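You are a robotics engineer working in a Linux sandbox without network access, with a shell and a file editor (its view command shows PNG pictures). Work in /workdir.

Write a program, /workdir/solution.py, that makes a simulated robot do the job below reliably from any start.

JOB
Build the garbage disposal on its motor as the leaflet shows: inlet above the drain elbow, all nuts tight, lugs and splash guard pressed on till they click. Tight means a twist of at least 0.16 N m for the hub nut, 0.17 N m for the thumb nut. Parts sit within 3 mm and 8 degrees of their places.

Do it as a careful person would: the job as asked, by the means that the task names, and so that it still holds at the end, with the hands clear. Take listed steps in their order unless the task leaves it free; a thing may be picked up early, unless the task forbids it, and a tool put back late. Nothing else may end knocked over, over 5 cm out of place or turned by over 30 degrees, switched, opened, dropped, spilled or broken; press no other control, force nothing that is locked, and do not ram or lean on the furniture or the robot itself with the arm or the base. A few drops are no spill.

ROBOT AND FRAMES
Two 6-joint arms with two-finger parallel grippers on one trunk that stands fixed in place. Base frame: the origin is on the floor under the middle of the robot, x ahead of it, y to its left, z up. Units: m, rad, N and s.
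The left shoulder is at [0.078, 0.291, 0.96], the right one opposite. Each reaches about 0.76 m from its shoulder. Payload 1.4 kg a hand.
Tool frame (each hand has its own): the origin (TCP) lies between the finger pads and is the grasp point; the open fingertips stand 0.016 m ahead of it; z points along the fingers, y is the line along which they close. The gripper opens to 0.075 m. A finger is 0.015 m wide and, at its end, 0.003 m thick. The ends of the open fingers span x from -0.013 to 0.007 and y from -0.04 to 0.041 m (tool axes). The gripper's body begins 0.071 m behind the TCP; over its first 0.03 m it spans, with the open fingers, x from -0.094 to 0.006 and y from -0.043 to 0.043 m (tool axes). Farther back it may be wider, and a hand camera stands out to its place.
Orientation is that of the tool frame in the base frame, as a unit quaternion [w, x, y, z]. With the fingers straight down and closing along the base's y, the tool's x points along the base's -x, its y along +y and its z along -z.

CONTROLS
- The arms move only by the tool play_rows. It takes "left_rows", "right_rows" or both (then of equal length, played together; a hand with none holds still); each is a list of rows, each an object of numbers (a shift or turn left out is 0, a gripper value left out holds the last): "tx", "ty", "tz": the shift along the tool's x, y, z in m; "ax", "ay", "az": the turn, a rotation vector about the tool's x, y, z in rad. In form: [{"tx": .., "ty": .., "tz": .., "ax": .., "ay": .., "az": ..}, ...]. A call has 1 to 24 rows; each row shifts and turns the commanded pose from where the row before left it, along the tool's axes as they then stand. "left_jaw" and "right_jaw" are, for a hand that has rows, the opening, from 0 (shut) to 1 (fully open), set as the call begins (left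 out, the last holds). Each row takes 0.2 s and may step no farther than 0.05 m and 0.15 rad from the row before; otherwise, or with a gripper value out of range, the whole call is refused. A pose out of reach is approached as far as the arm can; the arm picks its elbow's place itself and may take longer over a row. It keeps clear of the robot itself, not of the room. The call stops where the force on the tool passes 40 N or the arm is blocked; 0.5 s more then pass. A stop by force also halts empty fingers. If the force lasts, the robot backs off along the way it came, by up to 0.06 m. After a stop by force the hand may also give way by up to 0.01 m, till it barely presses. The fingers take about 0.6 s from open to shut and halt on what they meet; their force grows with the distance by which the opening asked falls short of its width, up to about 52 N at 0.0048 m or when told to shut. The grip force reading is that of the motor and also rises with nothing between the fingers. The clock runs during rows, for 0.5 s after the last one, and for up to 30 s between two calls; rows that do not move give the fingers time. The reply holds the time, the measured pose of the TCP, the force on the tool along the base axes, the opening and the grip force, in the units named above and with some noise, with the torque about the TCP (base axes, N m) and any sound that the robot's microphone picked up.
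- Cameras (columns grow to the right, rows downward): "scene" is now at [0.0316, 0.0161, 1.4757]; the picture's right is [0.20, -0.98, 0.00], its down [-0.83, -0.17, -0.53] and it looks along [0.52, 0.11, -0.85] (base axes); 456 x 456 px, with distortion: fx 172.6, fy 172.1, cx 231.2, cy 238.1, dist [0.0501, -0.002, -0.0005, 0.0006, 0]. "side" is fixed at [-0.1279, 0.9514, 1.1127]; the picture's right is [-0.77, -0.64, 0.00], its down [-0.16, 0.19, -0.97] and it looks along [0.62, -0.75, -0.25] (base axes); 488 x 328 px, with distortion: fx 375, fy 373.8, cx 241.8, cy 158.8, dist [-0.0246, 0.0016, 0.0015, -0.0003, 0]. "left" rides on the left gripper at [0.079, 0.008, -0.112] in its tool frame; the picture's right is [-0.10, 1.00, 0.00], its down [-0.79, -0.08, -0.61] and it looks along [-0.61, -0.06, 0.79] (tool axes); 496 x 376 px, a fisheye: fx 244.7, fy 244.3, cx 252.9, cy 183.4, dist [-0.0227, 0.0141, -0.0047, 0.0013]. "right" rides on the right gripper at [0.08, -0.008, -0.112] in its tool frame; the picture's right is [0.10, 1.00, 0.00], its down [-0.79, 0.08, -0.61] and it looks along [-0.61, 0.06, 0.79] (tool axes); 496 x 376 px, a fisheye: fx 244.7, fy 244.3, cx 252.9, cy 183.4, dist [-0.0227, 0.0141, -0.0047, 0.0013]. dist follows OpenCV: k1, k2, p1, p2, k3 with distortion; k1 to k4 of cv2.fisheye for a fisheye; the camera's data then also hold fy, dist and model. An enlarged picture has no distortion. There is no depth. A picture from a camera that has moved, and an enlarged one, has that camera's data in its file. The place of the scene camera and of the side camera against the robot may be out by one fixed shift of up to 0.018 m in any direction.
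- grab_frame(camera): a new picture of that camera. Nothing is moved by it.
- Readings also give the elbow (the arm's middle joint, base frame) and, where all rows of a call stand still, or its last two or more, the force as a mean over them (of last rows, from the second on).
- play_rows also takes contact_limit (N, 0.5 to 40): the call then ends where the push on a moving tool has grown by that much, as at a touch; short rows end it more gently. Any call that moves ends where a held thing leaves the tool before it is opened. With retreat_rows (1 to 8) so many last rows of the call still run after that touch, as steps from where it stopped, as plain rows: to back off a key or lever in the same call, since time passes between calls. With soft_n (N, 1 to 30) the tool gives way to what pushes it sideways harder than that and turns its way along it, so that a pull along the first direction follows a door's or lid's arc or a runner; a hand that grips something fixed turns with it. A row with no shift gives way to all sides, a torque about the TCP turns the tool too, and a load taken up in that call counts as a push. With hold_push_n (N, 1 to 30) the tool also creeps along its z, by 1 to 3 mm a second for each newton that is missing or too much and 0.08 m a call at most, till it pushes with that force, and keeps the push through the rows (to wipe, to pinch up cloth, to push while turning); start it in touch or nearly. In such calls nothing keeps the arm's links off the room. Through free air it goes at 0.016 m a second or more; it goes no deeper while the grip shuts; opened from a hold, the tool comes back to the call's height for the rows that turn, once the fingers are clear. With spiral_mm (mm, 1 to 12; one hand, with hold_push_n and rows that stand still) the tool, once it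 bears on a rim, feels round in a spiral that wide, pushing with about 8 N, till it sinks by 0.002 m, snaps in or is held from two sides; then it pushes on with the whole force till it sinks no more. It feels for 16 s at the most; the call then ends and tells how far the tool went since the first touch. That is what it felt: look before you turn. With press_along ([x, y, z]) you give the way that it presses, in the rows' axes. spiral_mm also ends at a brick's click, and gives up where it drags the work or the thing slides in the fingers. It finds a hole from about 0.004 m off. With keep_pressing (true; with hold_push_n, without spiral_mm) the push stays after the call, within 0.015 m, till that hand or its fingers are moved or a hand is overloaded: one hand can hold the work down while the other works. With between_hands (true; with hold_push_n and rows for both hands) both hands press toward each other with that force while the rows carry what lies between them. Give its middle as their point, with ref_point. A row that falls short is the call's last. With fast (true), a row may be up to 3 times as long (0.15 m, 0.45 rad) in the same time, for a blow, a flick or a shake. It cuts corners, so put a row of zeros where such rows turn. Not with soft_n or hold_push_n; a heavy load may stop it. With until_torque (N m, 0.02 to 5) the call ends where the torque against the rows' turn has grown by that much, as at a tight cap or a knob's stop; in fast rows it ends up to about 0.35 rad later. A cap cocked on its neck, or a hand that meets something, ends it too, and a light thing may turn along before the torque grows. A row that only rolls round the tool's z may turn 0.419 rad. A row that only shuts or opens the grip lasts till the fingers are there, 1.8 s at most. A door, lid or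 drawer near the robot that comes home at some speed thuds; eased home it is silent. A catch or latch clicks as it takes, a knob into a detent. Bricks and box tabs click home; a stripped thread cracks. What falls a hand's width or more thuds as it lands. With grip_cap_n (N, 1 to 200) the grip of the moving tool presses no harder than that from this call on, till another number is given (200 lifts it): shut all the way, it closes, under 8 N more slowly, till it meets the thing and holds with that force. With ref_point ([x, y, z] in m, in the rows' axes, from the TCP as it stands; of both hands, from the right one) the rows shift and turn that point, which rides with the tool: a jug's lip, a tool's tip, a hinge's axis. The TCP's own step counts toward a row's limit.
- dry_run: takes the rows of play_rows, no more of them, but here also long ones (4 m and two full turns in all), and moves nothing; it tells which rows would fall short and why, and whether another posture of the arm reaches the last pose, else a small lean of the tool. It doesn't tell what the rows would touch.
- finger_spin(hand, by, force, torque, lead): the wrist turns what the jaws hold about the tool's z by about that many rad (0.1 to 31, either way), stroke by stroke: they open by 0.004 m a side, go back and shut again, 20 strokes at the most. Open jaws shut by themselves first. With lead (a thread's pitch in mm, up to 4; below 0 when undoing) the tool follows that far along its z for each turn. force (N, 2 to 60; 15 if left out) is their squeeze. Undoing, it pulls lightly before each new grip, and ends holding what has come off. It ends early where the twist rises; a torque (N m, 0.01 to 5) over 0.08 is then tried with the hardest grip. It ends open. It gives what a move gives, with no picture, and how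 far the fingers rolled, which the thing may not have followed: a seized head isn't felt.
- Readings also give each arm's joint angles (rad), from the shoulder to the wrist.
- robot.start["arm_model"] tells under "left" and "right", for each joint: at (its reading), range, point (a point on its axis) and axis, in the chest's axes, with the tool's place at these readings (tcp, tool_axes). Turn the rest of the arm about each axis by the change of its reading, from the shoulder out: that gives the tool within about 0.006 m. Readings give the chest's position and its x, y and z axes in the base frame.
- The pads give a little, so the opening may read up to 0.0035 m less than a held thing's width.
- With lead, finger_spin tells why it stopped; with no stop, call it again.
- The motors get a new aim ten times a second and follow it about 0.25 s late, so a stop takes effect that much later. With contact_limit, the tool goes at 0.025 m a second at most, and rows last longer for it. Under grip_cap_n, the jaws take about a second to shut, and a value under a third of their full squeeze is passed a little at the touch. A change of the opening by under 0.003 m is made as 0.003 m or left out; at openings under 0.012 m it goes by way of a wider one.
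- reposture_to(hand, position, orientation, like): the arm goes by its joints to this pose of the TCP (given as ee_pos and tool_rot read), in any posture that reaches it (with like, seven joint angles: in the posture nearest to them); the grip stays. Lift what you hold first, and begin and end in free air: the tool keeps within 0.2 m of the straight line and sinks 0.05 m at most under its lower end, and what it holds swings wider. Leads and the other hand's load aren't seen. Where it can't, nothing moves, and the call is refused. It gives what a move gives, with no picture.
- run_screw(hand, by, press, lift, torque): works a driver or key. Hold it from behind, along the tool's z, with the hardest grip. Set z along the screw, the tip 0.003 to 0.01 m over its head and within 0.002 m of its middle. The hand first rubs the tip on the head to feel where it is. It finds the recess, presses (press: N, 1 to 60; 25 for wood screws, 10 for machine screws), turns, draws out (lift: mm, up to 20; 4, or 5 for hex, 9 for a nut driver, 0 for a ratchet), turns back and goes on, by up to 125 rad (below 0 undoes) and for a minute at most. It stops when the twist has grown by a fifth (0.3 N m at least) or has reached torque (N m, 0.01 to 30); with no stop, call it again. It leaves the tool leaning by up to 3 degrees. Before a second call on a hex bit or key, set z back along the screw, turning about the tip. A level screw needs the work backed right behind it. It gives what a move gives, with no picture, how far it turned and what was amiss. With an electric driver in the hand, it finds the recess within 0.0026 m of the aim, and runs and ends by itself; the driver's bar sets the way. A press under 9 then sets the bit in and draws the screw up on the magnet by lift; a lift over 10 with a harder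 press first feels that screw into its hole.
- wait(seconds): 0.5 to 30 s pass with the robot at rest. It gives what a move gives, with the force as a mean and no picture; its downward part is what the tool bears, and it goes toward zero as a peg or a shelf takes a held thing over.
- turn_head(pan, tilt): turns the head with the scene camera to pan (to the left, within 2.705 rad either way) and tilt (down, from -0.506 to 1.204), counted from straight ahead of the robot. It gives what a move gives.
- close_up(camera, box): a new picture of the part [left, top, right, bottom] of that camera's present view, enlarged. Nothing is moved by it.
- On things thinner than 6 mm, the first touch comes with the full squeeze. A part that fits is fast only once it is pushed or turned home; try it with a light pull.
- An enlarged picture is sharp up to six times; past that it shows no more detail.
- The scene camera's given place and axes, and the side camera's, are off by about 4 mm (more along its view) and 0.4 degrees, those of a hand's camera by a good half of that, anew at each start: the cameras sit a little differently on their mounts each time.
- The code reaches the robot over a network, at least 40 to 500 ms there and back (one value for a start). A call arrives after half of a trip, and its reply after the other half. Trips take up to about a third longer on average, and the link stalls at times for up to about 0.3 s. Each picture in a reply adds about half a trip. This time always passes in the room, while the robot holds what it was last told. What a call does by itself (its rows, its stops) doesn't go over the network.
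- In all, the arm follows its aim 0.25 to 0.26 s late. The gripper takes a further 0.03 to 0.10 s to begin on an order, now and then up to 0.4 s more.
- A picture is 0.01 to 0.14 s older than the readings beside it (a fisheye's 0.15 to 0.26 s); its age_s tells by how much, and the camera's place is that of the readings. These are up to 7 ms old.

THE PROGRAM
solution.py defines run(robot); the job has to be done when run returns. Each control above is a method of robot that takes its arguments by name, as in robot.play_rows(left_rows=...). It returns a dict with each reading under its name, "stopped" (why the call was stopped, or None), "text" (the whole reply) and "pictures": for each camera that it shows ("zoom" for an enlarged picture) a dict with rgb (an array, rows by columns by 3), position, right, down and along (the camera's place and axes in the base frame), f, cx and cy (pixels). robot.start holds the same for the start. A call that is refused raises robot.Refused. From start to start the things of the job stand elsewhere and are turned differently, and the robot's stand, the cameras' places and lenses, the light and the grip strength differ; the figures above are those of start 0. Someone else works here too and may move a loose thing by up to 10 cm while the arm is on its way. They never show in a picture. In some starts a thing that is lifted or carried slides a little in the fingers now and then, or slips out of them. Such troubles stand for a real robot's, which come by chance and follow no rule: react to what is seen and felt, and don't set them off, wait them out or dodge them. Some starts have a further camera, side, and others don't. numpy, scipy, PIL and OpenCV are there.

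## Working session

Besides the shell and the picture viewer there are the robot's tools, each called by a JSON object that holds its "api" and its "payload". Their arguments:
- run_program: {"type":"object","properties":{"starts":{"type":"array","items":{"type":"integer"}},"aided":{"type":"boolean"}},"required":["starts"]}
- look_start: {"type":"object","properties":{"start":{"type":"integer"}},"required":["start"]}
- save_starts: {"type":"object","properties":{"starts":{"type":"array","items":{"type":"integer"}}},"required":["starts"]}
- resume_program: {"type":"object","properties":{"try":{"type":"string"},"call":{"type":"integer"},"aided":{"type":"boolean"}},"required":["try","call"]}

Start 0 reads:
t: 0.0
left_ee_pos: [0.2944, 0.1573, 1.0273]
left_tool_rot: [0.001, 0.0, 1.0, -0.005]
left_force: [0.4, 0.3, -0.5]
left_ft_torque: [-0.03, -0.02, -0.01]
left_finger_gap: 0.075
left_finger_force: 0.0
left_joint angles: [0.469, 0.166, 0.0, 1.456, 1.513, 1.562, 0.468]
left_elbow: [0.117, 0.2708, 1.2199]
right_ee_pos: [0.2558, -0.0986, 1.0269]
right_tool_rot: [0.004, -0.001, 1.0, 0.0]
right_force: [-1.5, -0.3, 0.1]
right_ft_torque: [0.0, -0.01, -0.05]
right_finger_gap: 0.075
right_finger_force: 0.1
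right_joint angles: [0.702, 0.169, 0.0, 1.454, 1.513, 1.576, 0.7]
right_elbow: [0.109, -0.2579, 1.22]
chest position: [-0.0001, -0.0, 0.9601]
chest axes: [[1.0, 0.0, 0.0], [0.0, 1.0, 0.0], [0.0, 0.0, 1.0]]
head pan, tilt: [0.204, 1.011]
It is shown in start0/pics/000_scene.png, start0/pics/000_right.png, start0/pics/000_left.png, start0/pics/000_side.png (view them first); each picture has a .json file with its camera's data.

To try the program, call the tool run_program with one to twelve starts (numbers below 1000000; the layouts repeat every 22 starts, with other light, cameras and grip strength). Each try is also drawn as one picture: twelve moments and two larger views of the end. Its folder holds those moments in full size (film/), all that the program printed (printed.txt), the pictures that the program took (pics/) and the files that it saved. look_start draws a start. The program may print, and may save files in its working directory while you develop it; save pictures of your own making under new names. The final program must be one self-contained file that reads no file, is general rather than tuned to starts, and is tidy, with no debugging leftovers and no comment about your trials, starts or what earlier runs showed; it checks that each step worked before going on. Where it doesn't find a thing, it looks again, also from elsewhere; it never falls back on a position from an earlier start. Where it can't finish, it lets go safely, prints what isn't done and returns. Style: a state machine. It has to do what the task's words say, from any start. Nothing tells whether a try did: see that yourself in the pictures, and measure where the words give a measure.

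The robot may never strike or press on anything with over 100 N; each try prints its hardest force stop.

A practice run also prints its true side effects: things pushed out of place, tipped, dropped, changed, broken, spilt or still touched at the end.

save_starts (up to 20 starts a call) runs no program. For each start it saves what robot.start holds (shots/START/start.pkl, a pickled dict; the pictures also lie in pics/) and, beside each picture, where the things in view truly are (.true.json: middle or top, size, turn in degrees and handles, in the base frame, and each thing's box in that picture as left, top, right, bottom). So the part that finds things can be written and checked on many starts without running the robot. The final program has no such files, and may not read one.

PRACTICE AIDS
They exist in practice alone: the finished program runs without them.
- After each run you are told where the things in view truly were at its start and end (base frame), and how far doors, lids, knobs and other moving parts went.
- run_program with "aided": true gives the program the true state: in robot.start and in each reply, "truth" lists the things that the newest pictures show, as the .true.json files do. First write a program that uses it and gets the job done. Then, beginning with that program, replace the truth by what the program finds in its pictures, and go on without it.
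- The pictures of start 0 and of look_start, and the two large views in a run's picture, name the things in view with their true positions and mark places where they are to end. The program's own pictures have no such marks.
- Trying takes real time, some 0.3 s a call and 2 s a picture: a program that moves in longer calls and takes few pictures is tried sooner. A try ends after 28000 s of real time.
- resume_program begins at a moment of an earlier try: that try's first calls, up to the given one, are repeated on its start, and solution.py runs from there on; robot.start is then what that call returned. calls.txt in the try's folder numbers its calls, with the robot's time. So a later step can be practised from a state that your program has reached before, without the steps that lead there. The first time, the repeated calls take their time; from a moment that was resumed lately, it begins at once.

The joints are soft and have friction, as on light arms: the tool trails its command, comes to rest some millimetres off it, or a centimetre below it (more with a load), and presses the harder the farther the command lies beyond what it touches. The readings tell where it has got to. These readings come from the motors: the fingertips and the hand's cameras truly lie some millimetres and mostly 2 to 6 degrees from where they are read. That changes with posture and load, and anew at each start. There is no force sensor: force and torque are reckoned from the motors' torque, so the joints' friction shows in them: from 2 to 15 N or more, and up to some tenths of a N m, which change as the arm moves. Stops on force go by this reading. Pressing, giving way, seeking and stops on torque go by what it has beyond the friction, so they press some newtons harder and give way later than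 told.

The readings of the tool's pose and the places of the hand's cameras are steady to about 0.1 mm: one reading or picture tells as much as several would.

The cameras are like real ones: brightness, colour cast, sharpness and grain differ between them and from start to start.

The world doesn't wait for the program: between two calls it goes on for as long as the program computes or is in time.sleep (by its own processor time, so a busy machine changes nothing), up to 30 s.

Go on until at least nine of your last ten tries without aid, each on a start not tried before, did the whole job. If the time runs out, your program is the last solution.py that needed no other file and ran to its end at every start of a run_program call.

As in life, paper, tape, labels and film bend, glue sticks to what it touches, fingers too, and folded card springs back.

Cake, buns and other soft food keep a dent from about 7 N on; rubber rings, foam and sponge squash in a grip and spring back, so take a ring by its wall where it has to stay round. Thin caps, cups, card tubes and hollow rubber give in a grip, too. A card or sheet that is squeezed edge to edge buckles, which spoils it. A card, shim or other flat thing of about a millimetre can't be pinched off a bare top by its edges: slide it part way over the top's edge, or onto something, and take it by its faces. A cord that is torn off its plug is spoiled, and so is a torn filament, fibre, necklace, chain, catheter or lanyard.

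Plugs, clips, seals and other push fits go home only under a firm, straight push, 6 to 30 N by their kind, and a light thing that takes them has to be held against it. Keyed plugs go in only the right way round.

```bash
cd /workdir; ls -laR . | head -50; cat start0/pics/*.json; nproc; free -g; python3 -c "import cv2, scipy, numpy; print(cv2.__version__, scipy.__version__, numpy.__version__)"; pip list 2>/dev/null
```

```text
.:
total 16
drwxr-xr-x  4 agent agent 4096 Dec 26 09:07 .
drwxr-xr-x 22 root  root  4096 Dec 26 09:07 ..
drwxr-xr-x  2 agent agent 4096 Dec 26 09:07 pics
drwxr-xr-x  3 agent agent 4096 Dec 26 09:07 start0

./pics:
total 8
drwxr-xr-x 2 agent agent 4096 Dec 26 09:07 .
drwxr-xr-x 4 agent agent 4096 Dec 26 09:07 ..

./start0:
total 12
drwxr-xr-x 3 agent agent 4096 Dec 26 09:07 .
drwxr-xr-x 4 agent agent 4096 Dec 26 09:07 ..
drwxr-xr-x 2 agent agent 4096 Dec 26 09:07 pics

./start0/pics:
total 1076
drwxr-xr-x 2 agent agent   4096 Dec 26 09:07 .
drwxr-xr-x 3 agent agent   4096 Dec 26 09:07 ..
-rw-r--r-- 1 agent agent    277 Jan  1  1970 000_left.json
-rw-r--r-- 1 agent agent 265308 Jan  1  1970 000_left.png
-rw-r--r-- 1 agent agent    272 Jan  1  1970 000_right.json
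-rw-r--r-- 1 agent agent 262492 Jan  1  1970 000_right.png
-rw-r--r-- 1 agent agent    274 Jan  1  1970 000_scene.json
-rw-r--r-- 1 agent agent 309603 Jan  1  1970 000_scene.png
-rw-r--r-- 1 agent agent    278 Jan  1  1970 000_side.json
-rw-r--r-- 1 agent agent 230392 Jan  1  1970 000_side.png
{"position": [0.2147, 0.1672, 1.1386], "right": [0.0998, 0.9949, -0.0091], "down": [0.7862, -0.0733, 0.6135], "along": [0.6097, -0.0685, -0.7896], "f": 244.7, "cx": 252.9, "cy": 183.4, "fy": 244.3, "dist": [-0.0227, 0.0141, -0.0047, 0.0013], "model": "fisheye", "age_s": 0.157}{"position": [0.1755, -0.106, 1.1377], "right": [-0.0977, 0.9953, 0.0], "down": [0.7831, 0.0768, 0.6171], "along": [0.6142, 0.0603, -0.7869], "f": 244.7, "cx": 252.9, "cy": 183.4, "fy": 244.3, "dist": [-0.0227, 0.0141, -0.0047, 0.0013], "model": "fisheye", "age_s": 0.225}{"position": [0.0316, 0.0161, 1.4757], "right": [0.2027, -0.9792, 0.0], "down": [-0.83, -0.1718, -0.5307], "along": [0.5197, 0.1076, -0.8475], "f": 172.6, "cx": 231.2, "cy": 238.1, "fy": 172.1, "dist": [0.0501, -0.002, -0.0005, 0.0006, 0], "model": "radial", "age_s": 0.015}{"position": [-0.1279, 0.9514, 1.1127], "right": [-0.7695, -0.6386, 0.0], "down": [-0.158, 0.1904, -0.9689], "along": [0.6188, -0.7456, -0.2474], "f": 375.0, "cx": 241.8, "cy": 158.8, "fy": 373.8, "dist": [-0.0246, 0.0016, 0.0015, -0.0003, 0], "model": "radial", "age_s": 0.029}2
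               total        used        free      shared  buff/cache   available
Mem:               3           0           3           0           0           3
Swap:              0           0           0
4.12.0 1.16.1 2.3.5
```

View /workdir/start0/pics/000_scene.png

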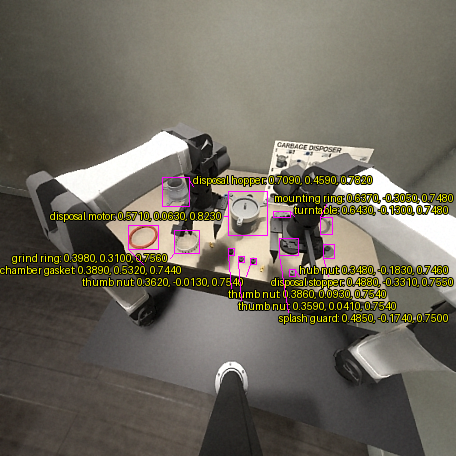

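View /workdir/start0/pics/000_right.png

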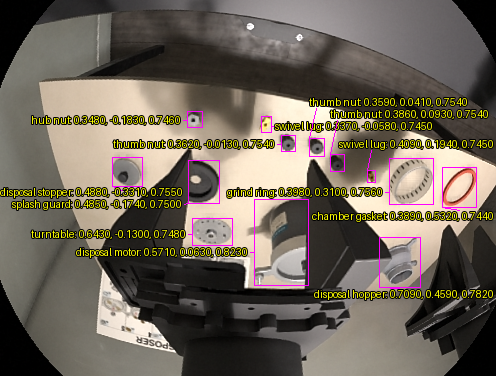

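View /workdir/start0/pics/000_left.png

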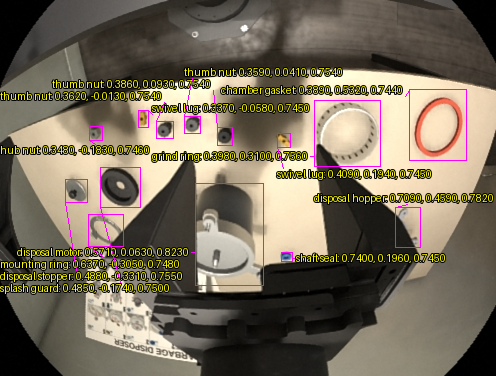

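View /workdir/start0/pics/000_side.png

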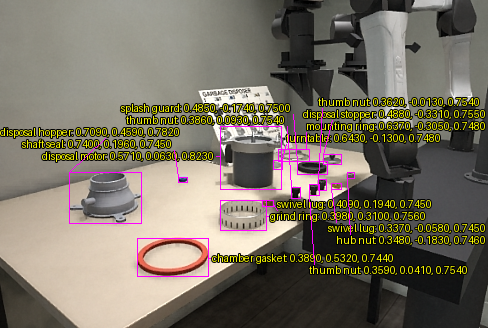

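{"api": "save_starts", "payload": {"starts": [0,1,2,3,4,5,6,7,8,9,10,11,12,13,14,15,16,17,18,19]}}

```text
shots/0: start.pkl, pics/000_scene.true.json, pics/000_right.true.json, pics/000_left.true.json, pics/000_side.true.json
shots/1: start.pkl, pics/000_scene.true.json, pics/000_right.true.json, pics/000_left.true.json, pics/000_side.true.json
shots/2: start.pkl, pics/000_scene.true.json, pics/000_right.true.json, pics/000_left.true.json, pics/000_side.true.json
shots/3: start.pkl, pics/000_scene.true.json, pics/000_right.true.json, pics/000_left.true.json, pics/000_side.true.json
shots/4: start.pkl, pics/000_scene.true.json, pics/000_right.true.json, pics/000_left.true.json, pics/000_side.true.json
shots/5: start.pkl, pics/000_scene.true.json, pics/000_right.true.json, pics/000_left.true.json, pics/000_side.true.json
shots/6: start.pkl, pics/000_scene.true.json, pics/000_right.true.json, pics/000_left.true.json, pics/000_side.true.json
shots/7: start.pkl, pics/000_scene.true.json, pics/000_right.true.json, pics/000_left.true.json, pics/000_side.true.json
shots/8: start.pkl, pics/000_scene.true.json, pics/000_right.true.json, pics/000_left.true.json, pics/000_side.true.json
shots/9: start.pkl, pics/000_scene.true.json, pics/000_right.true.json, pics/000_left.true.json, pics/000_side.true.json
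shots/10: start.pkl, pics/000_scene.true.json, pics/000_right.true.json, pics/000_left.true.json, pics/000_side.true.json
shots/11: start.pkl, pics/000_scene.true.json, pics/000_right.true.json, pics/000_left.true.json, pics/000_side.true.json
shots/12: start.pkl, pics/000_scene.true.json, pics/000_right.true.json, pics/000_left.true.json, pics/000_side.true.json
shots/13: start.pkl, pics/000_scene.true.json, pics/000_right.true.json, pics/000_left.true.json, pics/000_side.true.json
shots/14: start.pkl, pics/000_scene.true.json, pics/000_right.true.json, pics/000_left.true.json, pics/000_side.true.json
shots/15: start.pkl, pics/000_scene.true.json, pics/000_right.true.json, pics/000_left.true.json, pics/000_side.true.json
shots/16: start.pkl, pics/000_scene.true.json, pics/000_right.true.json, pics/000_left.true.json, pics/000_side.true.json
shots/17: start.pkl, pics/000_scene.true.json, pics/000_right.true.json, pics/000_left.true.json, pics/000_side.true.json
shots/18: start.pkl, pics/000_scene.true.json, pics/000_right.true.json, pics/000_left.true.json, pics/000_side.true.json
shots/19: start.pkl, pics/000_scene.true.json, pics/000_right.true.json, pics/000_left.true.json, pics/000_side.true.json
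```

{"api": "save_starts", "payload": {"starts": [20,21]}}

```text
shots/20: start.pkl, pics/000_scene.true.json, pics/000_right.true.json, pics/000_left.true.json, pics/000_side.true.json
shots/21: start.pkl, pics/000_scene.true.json, pics/000_right.true.json, pics/000_left.true.json, pics/000_side.true.json
```

{"api": "look_start", "payload": {"start": 1}}

```text
t: 0.0
left_ee_pos: [0.2946, 0.1599, 1.026]
left_tool_rot: [0.003, 0.0, 1.0, 0.002]
left_force: [0.1, -0.4, 0.1]
left_ft_torque: [0.0, 0.02, -0.02]
left_finger_gap: 0.075
left_finger_force: 0.1
left_joint angles: [0.469, 0.164, 0.0, 1.463, 1.511, 1.576, 0.469]
left_elbow: [0.1159, 0.2709, 1.2201]
right_ee_pos: [0.2734, -0.4507, 1.0235]
right_tool_rot: [0.003, 0.002, 1.0, -0.011]
right_force: [0.5, 0.1, -0.9]
right_ft_torque: [-0.05, 0.02, 0.01]
right_finger_gap: 0.075
right_finger_force: 0.1
right_joint angles: [-0.52, 0.098, 0.0, 1.548, 1.48, 1.588, -0.517]
right_elbow: [0.1, -0.3231, 1.2231]
chest position: [-0.0001, -0.0001, 0.96]
chest axes: [[1.0, 0.0, 0.0], [0.0, 1.0, 0.0], [0.0, 0.0, 1.0]]
head pan, tilt: [0.218, 0.995]
pictures: runs/003_start1/pics/000_scene.png, runs/003_start1/pics/000_right.png, runs/003_start1/pics/000_left.png, runs/003_start1/pics/000_side.png
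```

```bash
cd /workdir; ls shots/0 shots/0/pics runs runs/*; for c in scene right left side; do cat shots/0/pics/000_$c.true.json; echo; echo; done; python3 -c "
import pickle
s=pickle.load(open('shots/0/start.pkl','rb'))
for k,v in s.items():
    if k=='pictures':
        for c,p in v.items(): print(c,{a:(b if a!='rgb' else b.shape) for a,b in p.items()})
    else: print(k,':',v)
"
```

```text
runs:
003_start1

runs/003_start1:
pics

shots/0:
pics
start.pkl

shots/0/pics:
000_left.json
000_left.png
000_left.true.json
000_right.json
000_right.png
000_right.true.json
000_scene.json
000_scene.png
000_scene.true.json
000_side.json
000_side.png
000_side.true.json
{"time_s": 0.0, "things": [{"name": "disposal motor", "centre": [0.571, 0.063, 0.823], "size": [0.233, 0.185, 0.165], "yaw": -5.0, "tilt": 0, "foot_top_z": [0.74, 0.905], "box": [228, 191, 267, 235]}, {"name": "shaft seal", "centre": [0.74, 0.196, 0.745], "size": [0.028, 0.028, 0.01], "yaw": 79.0, "tilt": 0, "foot_top_z": [0.74, 0.75]}, {"name": "turntable", "centre": [0.643, -0.13, 0.748], "size": [0.1, 0.1, 0.016], "yaw": -94.0, "tilt": 0, "foot_top_z": [0.74, 0.756], "box": [273, 211, 290, 217]}, {"name": "grind ring", "centre": [0.398, 0.31, 0.756], "size": [0.111, 0.111, 0.032], "yaw": -93.0, "tilt": 0, "foot_top_z": [0.74, 0.772], "box": [174, 230, 199, 253]}, {"name": "chamber gasket", "centre": [0.389, 0.532, 0.744], "size": [0.134, 0.134, 0.009], "yaw": 9.0, "tilt": 0, "foot_top_z": [0.74, 0.749], "box": [128, 225, 158, 249]}, {"name": "disposal hopper", "centre": [0.709, 0.459, 0.782], "size": [0.189, 0.186, 0.084], "yaw": 102.0, "tilt": 0, "foot_top_z": [0.74, 0.824], "box": [162, 177, 189, 206]}, {"name": "mounting ring", "centre": [0.637, -0.305, 0.748], "size": [0.122, 0.121, 0.016], "yaw": -105.0,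 "tilt": 0, "foot_top_z": [0.74, 0.756], "box": [320, 217, 332, 234]}, {"name": "disposal stopper", "centre": [0.488, -0.331, 0.755], "size": [0.07, 0.07, 0.03], "yaw": -65.0, "tilt": 0, "foot_top_z": [0.74, 0.77], "box": [323, 244, 334, 258]}, {"name": "swivel lug", "centre": [0.409, 0.194, 0.745], "size": [0.026, 0.013, 0.011], "yaw": -138.0, "tilt": 0, "foot_top_z": [0.74, 0.751]}, {"name": "swivel lug", "centre": [0.337, -0.058, 0.745], "size": [0.026, 0.013, 0.011], "yaw": -13.0, "tilt": 0, "foot_top_z": [0.74, 0.751]}, {"name": "hub nut", "centre": [0.348, -0.183, 0.746], "size": [0.026, 0.023, 0.013], "yaw": 44.0, "tilt": 0, "foot_top_z": [0.74, 0.753], "box": [289, 269, 295, 276]}, {"name": "thumb nut", "centre": [0.362, -0.013, 0.754], "size": [0.025, 0.025, 0.028], "yaw": -172.0, "tilt": 0, "foot_top_z": [0.74, 0.768], "box": [250, 258, 256, 264]}, {"name": "thumb nut", "centre": [0.386, 0.093, 0.754], "size": [0.025, 0.025, 0.028], "yaw": -165.0, "tilt": 0, "foot_top_z": [0.74, 0.768], "box": [228, 248, 234, 255]}, {"name": "thumb nut", "centre": [0.359, 0.041, 0.754], "size": [0.025, 0.025, 0.028], "yaw": 58.0, "tilt": 0, "foot_top_z": [0.74, 0.768], "box": [238, 256, 244, 262]}, {"name": "splash guard", "centre": [0.485, -0.174, 0.75], "size": [0.1, 0.1, 0.02], "yaw": 101.0, "tilt": 0, "foot_top_z": [0.74, 0.76], "box": [279, 238, 298, 255]}]}

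{"time_s": 0.0, "things": [{"name": "disposal motor", "centre": [0.571, 0.063, 0.823], "size": [0.233, 0.185, 0.165], "yaw": -5.0, "tilt": 0, "foot_top_z": [0.74, 0.905], "box": [254, 199, 308, 285]}, {"name": "shaft seal", "centre": [0.74, 0.196, 0.745], "size": [0.028, 0.028, 0.01], "yaw": 79.0, "tilt": 0, "foot_top_z": [0.74, 0.75]}, {"name": "turntable", "centre": [0.643, -0.13, 0.748], "size": [0.1, 0.1, 0.016], "yaw": -94.0, "tilt": 0, "foot_top_z": [0.74, 0.756], "box": [192, 218, 232, 245]}, {"name": "grind ring", "centre": [0.398, 0.31, 0.756], "size": [0.111, 0.111, 0.032], "yaw": -93.0, "tilt": 0, "foot_top_z": [0.74, 0.772], "box": [389, 158, 433, 204]}, {"name": "chamber gasket", "centre": [0.389, 0.532, 0.744], "size": [0.134, 0.134, 0.009], "yaw": 9.0, "tilt": 0, "foot_top_z": [0.74, 0.749], "box": [442, 167, 476, 207]}, {"name": "disposal hopper", "centre": [0.709, 0.459, 0.782], "size": [0.189, 0.186, 0.084], "yaw": 102.0, "tilt": 0, "foot_top_z": [0.74, 0.824], "box": [379, 237, 420, 287]}, {"name": "mounting ring", "centre": [0.637, -0.305, 0.748], "size": [0.122, 0.121, 0.016], "yaw": -105.0, "tilt": 0, "foot_top_z": [0.74, 0.756]}, {"name": "disposal stopper", "centre": [0.488, -0.331, 0.755], "size": [0.07, 0.07, 0.03], "yaw": -65.0, "tilt": 0, "foot_top_z": [0.74, 0.77], "box": [112, 157, 142, 186]}, {"name": "swivel lug", "centre": [0.409, 0.194, 0.745], "size": [0.026, 0.013, 0.011], "yaw": -138.0, "tilt": 0, "foot_top_z": [0.74, 0.751], "box": [367, 170, 375, 182]}, {"name": "swivel lug", "centre": [0.337, -0.058, 0.745], "size": [0.026, 0.013, 0.011], "yaw": -13.0, "tilt": 0, "foot_top_z": [0.74, 0.751], "box": [261, 116, 271, 132]}, {"name": "hub nut", "centre": [0.348, -0.183, 0.746], "size": [0.026, 0.023, 0.013], "yaw": 44.0, "tilt": 0, "foot_top_z":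 [0.74, 0.753], "box": [187, 111, 202, 127]}, {"name": "thumb nut", "centre": [0.362, -0.013, 0.754], "size": [0.025, 0.025, 0.028], "yaw": -172.0, "tilt": 0, "foot_top_z": [0.74, 0.768], "box": [281, 135, 295, 151]}, {"name": "thumb nut", "centre": [0.386, 0.093, 0.754], "size": [0.025, 0.025, 0.028], "yaw": -165.0, "tilt": 0, "foot_top_z": [0.74, 0.768], "box": [330, 154, 344, 171]}, {"name": "thumb nut", "centre": [0.359, 0.041, 0.754], "size": [0.025, 0.025, 0.028], "yaw": 58.0, "tilt": 0, "foot_top_z": [0.74, 0.768], "box": [309, 138, 324, 156]}, {"name": "splash guard", "centre": [0.485, -0.174, 0.75], "size": [0.1, 0.1, 0.02], "yaw": 101.0, "tilt": 0, "foot_top_z": [0.74, 0.76], "box": [188, 160, 219, 203]}]}

{"time_s": 0.0, "things": [{"name": "disposal motor", "centre": [0.571, 0.063, 0.823], "size": [0.233, 0.185, 0.165], "yaw": -5.0, "tilt": 0, "foot_top_z": [0.74, 0.905], "box": [195, 183, 263, 285]}, {"name": "shaft seal", "centre": [0.74, 0.196, 0.745], "size": [0.028, 0.028, 0.01], "yaw": 79.0, "tilt": 0, "foot_top_z": [0.74, 0.75], "box": [281, 252, 292, 261]}, {"name": "turntable", "centre": [0.643, -0.13, 0.748], "size": [0.1, 0.1, 0.016], "yaw": -94.0, "tilt": 0, "foot_top_z": [0.74, 0.756]}, {"name": "grind ring", "centre": [0.398, 0.31, 0.756], "size": [0.111, 0.111, 0.032], "yaw": -93.0, "tilt": 0, "foot_top_z": [0.74, 0.772], "box": [314, 100, 380, 166]}, {"name": "chamber gasket", "centre": [0.389, 0.532, 0.744], "size": [0.134, 0.134, 0.009], "yaw": 9.0, "tilt": 0, "foot_top_z": [0.74, 0.749], "box": [409, 89, 466, 160]}, {"name": "disposal hopper", "centre": [0.709, 0.459, 0.782], "size": [0.189, 0.186, 0.084], "yaw": 102.0, "tilt": 0, "foot_top_z": [0.74, 0.824], "box": [395, 207, 420, 247]}, {"name": "mounting ring", "centre": [0.637, -0.305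, 0.748], "size": [0.122, 0.121, 0.016], "yaw": -105.0, "tilt": 0, "foot_top_z": [0.74, 0.756], "box": [88, 214, 123, 246]}, {"name": "disposal stopper", "centre": [0.488, -0.331, 0.755], "size": [0.07, 0.07, 0.03], "yaw": -65.0, "tilt": 0, "foot_top_z": [0.74, 0.77], "box": [65, 179, 87, 202]}, {"name": "swivel lug", "centre": [0.409, 0.194, 0.745], "size": [0.026, 0.013, 0.011], "yaw": -138.0, "tilt": 0, "foot_top_z": [0.74, 0.751], "box": [277, 133, 290, 147]}, {"name": "swivel lug", "centre": [0.337, -0.058, 0.745], "size": [0.026, 0.013, 0.011], "yaw": -13.0, "tilt": 0, "foot_top_z": [0.74, 0.751], "box": [138, 110, 148, 127]}, {"name": "hub nut", "centre": [0.348, -0.183, 0.746], "size": [0.026, 0.023, 0.013], "yaw": 44.0, "tilt": 0, "foot_top_z": [0.74, 0.753], "box": [89, 126, 102, 140]}, {"name": "thumb nut", "centre": [0.362, -0.013, 0.754], "size": [0.025, 0.025, 0.028], "yaw": -172.0, "tilt": 0, "foot_top_z": [0.74, 0.768], "box": [156, 121, 173, 138]}, {"name": "thumb nut", "centre": [0.386, 0.093, 0.754], "size": [0.025, 0.025, 0.028], "yaw": -165.0, "tilt": 0, "foot_top_z": [0.74, 0.768], "box": [217, 127, 232, 145]}, {"name": "thumb nut", "centre": [0.359, 0.041, 0.754], "size": [0.025, 0.025, 0.028], "yaw": 58.0, "tilt": 0, "foot_top_z": [0.74, 0.768], "box": [184, 116, 200, 133]}, {"name": "splash guard", "centre": [0.485, -0.174, 0.75], "size": [0.1, 0.1, 0.02], "yaw": 101.0, "tilt": 0, "foot_top_z": [0.74, 0.76], "box": [100, 167, 140, 207]}]}

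{"time_s": 0.0, "things": [{"name": "disposal motor", "centre": [0.571, 0.063, 0.823], "size": [0.233, 0.185, 0.165], "yaw": -5.0, "tilt": 0, "foot_top_z": [0.74, 0.905], "box": [220, 126, 281, 189]}, {"name": "shaft seal", "centre": [0.74, 0.196, 0.745], "size": [0.028, 0.028, 0.01], "yaw": 79.0, "tilt": 0, "foot_top_z": [0.74, 0.75], "box": [178, 177, 187, 182]}, {"name": "turntable", "centre": [0.643, -0.13, 0.748], "size": [0.1, 0.1, 0.016], "yaw": -94.0, "tilt": 0, "foot_top_z": [0.74, 0.756], "box": [273, 160, 282, 169]}, {"name": "grind ring", "centre": [0.398, 0.31, 0.756], "size": [0.111, 0.111, 0.032], "yaw": -93.0, "tilt": 0, "foot_top_z": [0.74, 0.772], "box": [220, 200, 266, 230]}, {"name": "chamber gasket", "centre": [0.389, 0.532, 0.744], "size": [0.134, 0.134, 0.009], "yaw": 9.0, "tilt": 0, "foot_top_z": [0.74, 0.749], "box": [137, 238, 208, 276]}, {"name": "disposal hopper", "centre": [0.709, 0.459, 0.782], "size": [0.189, 0.186, 0.084], "yaw": 102.0, "tilt": 0, "foot_top_z": [0.74, 0.824], "box": [69, 172, 141, 223]}, {"name": "mounting ring", "centre": [0.637, -0.305, 0.748], "size": [0.122, 0.121, 0.016], "yaw": -105.0, "tilt": 0, "foot_top_z": [0.74, 0.756], "box": [278, 149, 309, 161]}, {"name": "disposal stopper", "centre": [0.488, -0.331, 0.755], "size": [0.07, 0.07, 0.03], "yaw": -65.0, "tilt": 0, "foot_top_z": [0.74, 0.77], "box": [323, 154, 341, 164]}, {"name": "swivel lug", "centre": [0.409, 0.194, 0.745], "size": [0.026, 0.013, 0.011], "yaw": -138.0, "tilt": 0, "foot_top_z": [0.74, 0.751], "box": [262, 200, 273, 206]}, {"name": "swivel lug", "centre": [0.337, -0.058, 0.745], "size": [0.026, 0.013, 0.011], "yaw": -13.0, "tilt": 0, "foot_top_z": [0.74, 0.751], "box": [331, 183, 341, 189]}, {"name": "hub nut", "centre": [0.348, -0.183, 0.746], "size":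 [0.026, 0.023, 0.013], "yaw": 44.0, "tilt": 0, "foot_top_z": [0.74, 0.753], "box": [347, 172, 354, 178]}, {"name": "thumb nut", "centre": [0.362, -0.013, 0.754], "size": [0.025, 0.025, 0.028], "yaw": -172.0, "tilt": 0, "foot_top_z": [0.74, 0.768], "box": [318, 179, 326, 190]}, {"name": "thumb nut", "centre": [0.386, 0.093, 0.754], "size": [0.025, 0.025, 0.028], "yaw": -165.0, "tilt": 0, "foot_top_z": [0.74, 0.768], "box": [291, 187, 300, 198]}, {"name": "thumb nut", "centre": [0.359, 0.041, 0.754], "size": [0.025, 0.025, 0.028], "yaw": 58.0, "tilt": 0, "foot_top_z": [0.74, 0.768], "box": [309, 184, 319, 195]}, {"name": "splash guard", "centre": [0.485, -0.174, 0.75], "size": [0.1, 0.1, 0.02], "yaw": 101.0, "tilt": 0, "foot_top_z": [0.74, 0.76], "box": [297, 161, 327, 174]}]}

stopped : None
text : t: 0.0
left_ee_pos: [0.2944, 0.1573, 1.0273]
left_tool_rot: [0.001, 0.0, 1.0, -0.005]
left_force: [0.4, 0.3, -0.5]
left_ft_torque: [-0.03, -0.02, -0.01]
left_finger_gap: 0.075
left_finger_force: 0.0
left_joint angles: [0.469, 0.166, 0.0, 1.456, 1.513, 1.562, 0.468]
left_elbow: [0.117, 0.2708, 1.2199]
right_ee_pos: [0.2558, -0.0986, 1.0269]
right_tool_rot: [0.004, -0.001, 1.0, 0.0]
right_force: [-1.5, -0.3, 0.1]
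right_ft_torque: [0.0, -0.01, -0.05]
right_finger_gap: 0.075
right_finger_force: 0.1
right_joint angles: [0.702, 0.169, 0.0, 1.454, 1.513, 1.576, 0.7]
right_elbow: [0.109, -0.2579, 1.22]
chest position: [-0.0001, -0.0, 0.9601]
chest axes: [[1.0, 0.0, 0.0], [0.0, 1.0, 0.0], [0.0, 0.0, 1.0]]
head pan, tilt: [0.204, 1.011]
t : 0.0
left_ee_pos : [0.2944, 0.1573, 1.0273]
left_tool_rot : [0.001, 0.0, 1.0, -0.005]
left_force : [0.4, 0.3, -0.5]
left_ft_torque : [-0.03, -0.02, -0.01]
left_finger_gap : 0.075
left_finger_force : 0.0
left_joint angles : [0.469, 0.166, 0.0, 1.456, 1.513, 1.562, 0.468]
left_elbow : [0.117, 0.2708, 1.2199]
right_ee_pos : [0.2558, -0.0986, 1.0269]
right_tool_rot : [0.004, -0.001, 1.0, 0.0]
right_force : [-1.5, -0.3, 0.1]
right_ft_torque : [0.0, -0.01, -0.05]
right_finger_gap : 0.075
right_finger_force : 0.1
right_joint angles : [0.702, 0.169, 0.0, 1.454, 1.513, 1.576, 0.7]
right_elbow : [0.109, -0.2579, 1.22]
chest position : [-0.0001, -0.0, 0.9601]
chest axes : [[1.0, 0.0, 0.0], [0.0, 1.0, 0.0], [0.0, 0.0, 1.0]]
head pan, tilt : [0.204, 1.011]
scene {'position': array([0.0316, 0.0161, 1.4757]), 'right': array([ 0.2027, -0.9792,  0.    ]), 'down': array([-0.83  , -0.1718, -0.5307]), 'along': array([ 0.5197,  0.1076, -0.8475]), 'f': 172.6, 'cx': 231.2, 'cy': 238.1, 'fy': 172.1, 'dist': array([ 0.0501, -0.002 , -0.0005,  0.0006,  0.    ]), 'model': 'radial', 'age_s': 0.015, 'rgb': (456, 456, 3)}
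right {'position': array([ 0.1755, -0.106 ,  1.1377]), 'right': array([-0.0977,  0.9953,  0.    ]), 'down': array([0.7831, 0.0768, 0.6171]), 'along': array([ 0.6142,  0.0603, -0.7869]), 'f': 244.7, 'cx': 252.9, 'cy': 183.4, 'fy': 244.3, 'dist': array([-0.0227,  0.0141, -0.0047,  0.0013]), 'model': 'fisheye', 'age_s': 0.225, 'rgb': (376, 496, 3)}
left {'position': array([0.2147, 0.1672, 1.1386]), 'right': array([ 0.0998,  0.9949, -0.0091]), 'down': array([ 0.7862, -0.0733,  0.6135]), 'along': array([ 0.6097, -0.0685, -0.7896]), 'f': 244.7, 'cx': 252.9, 'cy': 183.4, 'fy': 244.3, 'dist': array([-0.0227,  0.0141, -0.0047,  0.0013]), 'model': 'fisheye', 'age_s': 0.157, 'rgb': (376, 496, 3)}
side {'position': array([-0.1279,  0.9514,  1.1127]), 'right': array([-0.7695, -0.6386,  0.    ]), 'down': array([-0.158 ,  0.1904, -0.9689]), 'along': array([ 0.6188, -0.7456, -0.2474]), 'f': 375.0, 'cx': 241.8, 'cy': 158.8, 'fy': 373.8, 'dist': array([-0.0246,  0.0016,  0.0015, -0.0003,  0.    ]), 'model': 'radial', 'age_s': 0.029, 'rgb': (328, 488, 3)}
arm_model : {'left': {'at': [0.46914, 0.16633, 0.0, 1.45613, 1.5132, 1.56242, 0.46845], 'range': [[-2.58309, 3.01942], [-1.53589, 2.05949], [0.0, 0.0], [0.03491, 3.05433], [-1.53589, 1.53589], [0.03491, 3.10669], [-2.05949, 2.05949]], 'point': [[0.06, 0.3, -0.0409], [0.0778, 0.2909, 0.0], [0.0778, 0.2909, 0.0], [0.1168, 0.2712, 0.2604], [0.3378, 0.1591, 0.3076], [0.3734, 0.1411, 0.2339], [0.3383, 0.1586, 0.1983]], 'axis': [[0.0, 0.0, -1.0], [0.4522, 0.8919, 0.0], [0.0, 0.0, 0.0], [0.4522, 0.8919, 0.0], [0.4522, 0.8919, 0.0], [0.8919, -0.4521, 0.0059], [-0.0015, 0.0101, 0.9999]], 'slides': [False, False, False, False, False, False, False], 'tcp': [0.2944, 0.1573, 0.0673], 'tool_axes': [[-1.0, 0.0007, -0.0015], [0.0007, 1.0, -0.0101], [0.0015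, -0.0101, -0.9999]]}, 'right': {'at': [0.7011, 0.16877, 0.0, 1.45438, 1.5132, 1.57533, 0.69935], 'range': [[-2.58309, 3.01942], [-1.53589, 2.05949], [0.0, 0.0], [0.03491, 3.05433], [-1.53589, 1.53589], [0.03491, 3.10669], [-2.05949, 2.05949]], 'point': [[0.06, -0.3, -0.0409], [0.0753, -0.2871, 0.0], [0.0753, -0.2871, 0.0], [0.1091, -0.2585, 0.2603], [0.2985, -0.0986, 0.3074], [0.329, -0.0729, 0.2336], [0.2991, -0.0984, 0.1981]], 'axis': [[0.0, 0.0, 1.0], [-0.6451, 0.7641, 0.0], [0.0, 0.0, 0.0], [-0.6451, 0.7641, 0.0], [-0.6451, 0.7641, 0.0], [-0.7641, -0.6451, -0.0054], [0.007, 0.0, -1.0]], 'slides': [False, False, False, False, False, False, False], 'tcp': [0.256, -0.0985, 0.0668], 'tool_axes': [[-1.0, -0.0018, -0.007], [-0.0018, 1.0, 0.0], [0.007, 0.0, -1.0]]}}
```

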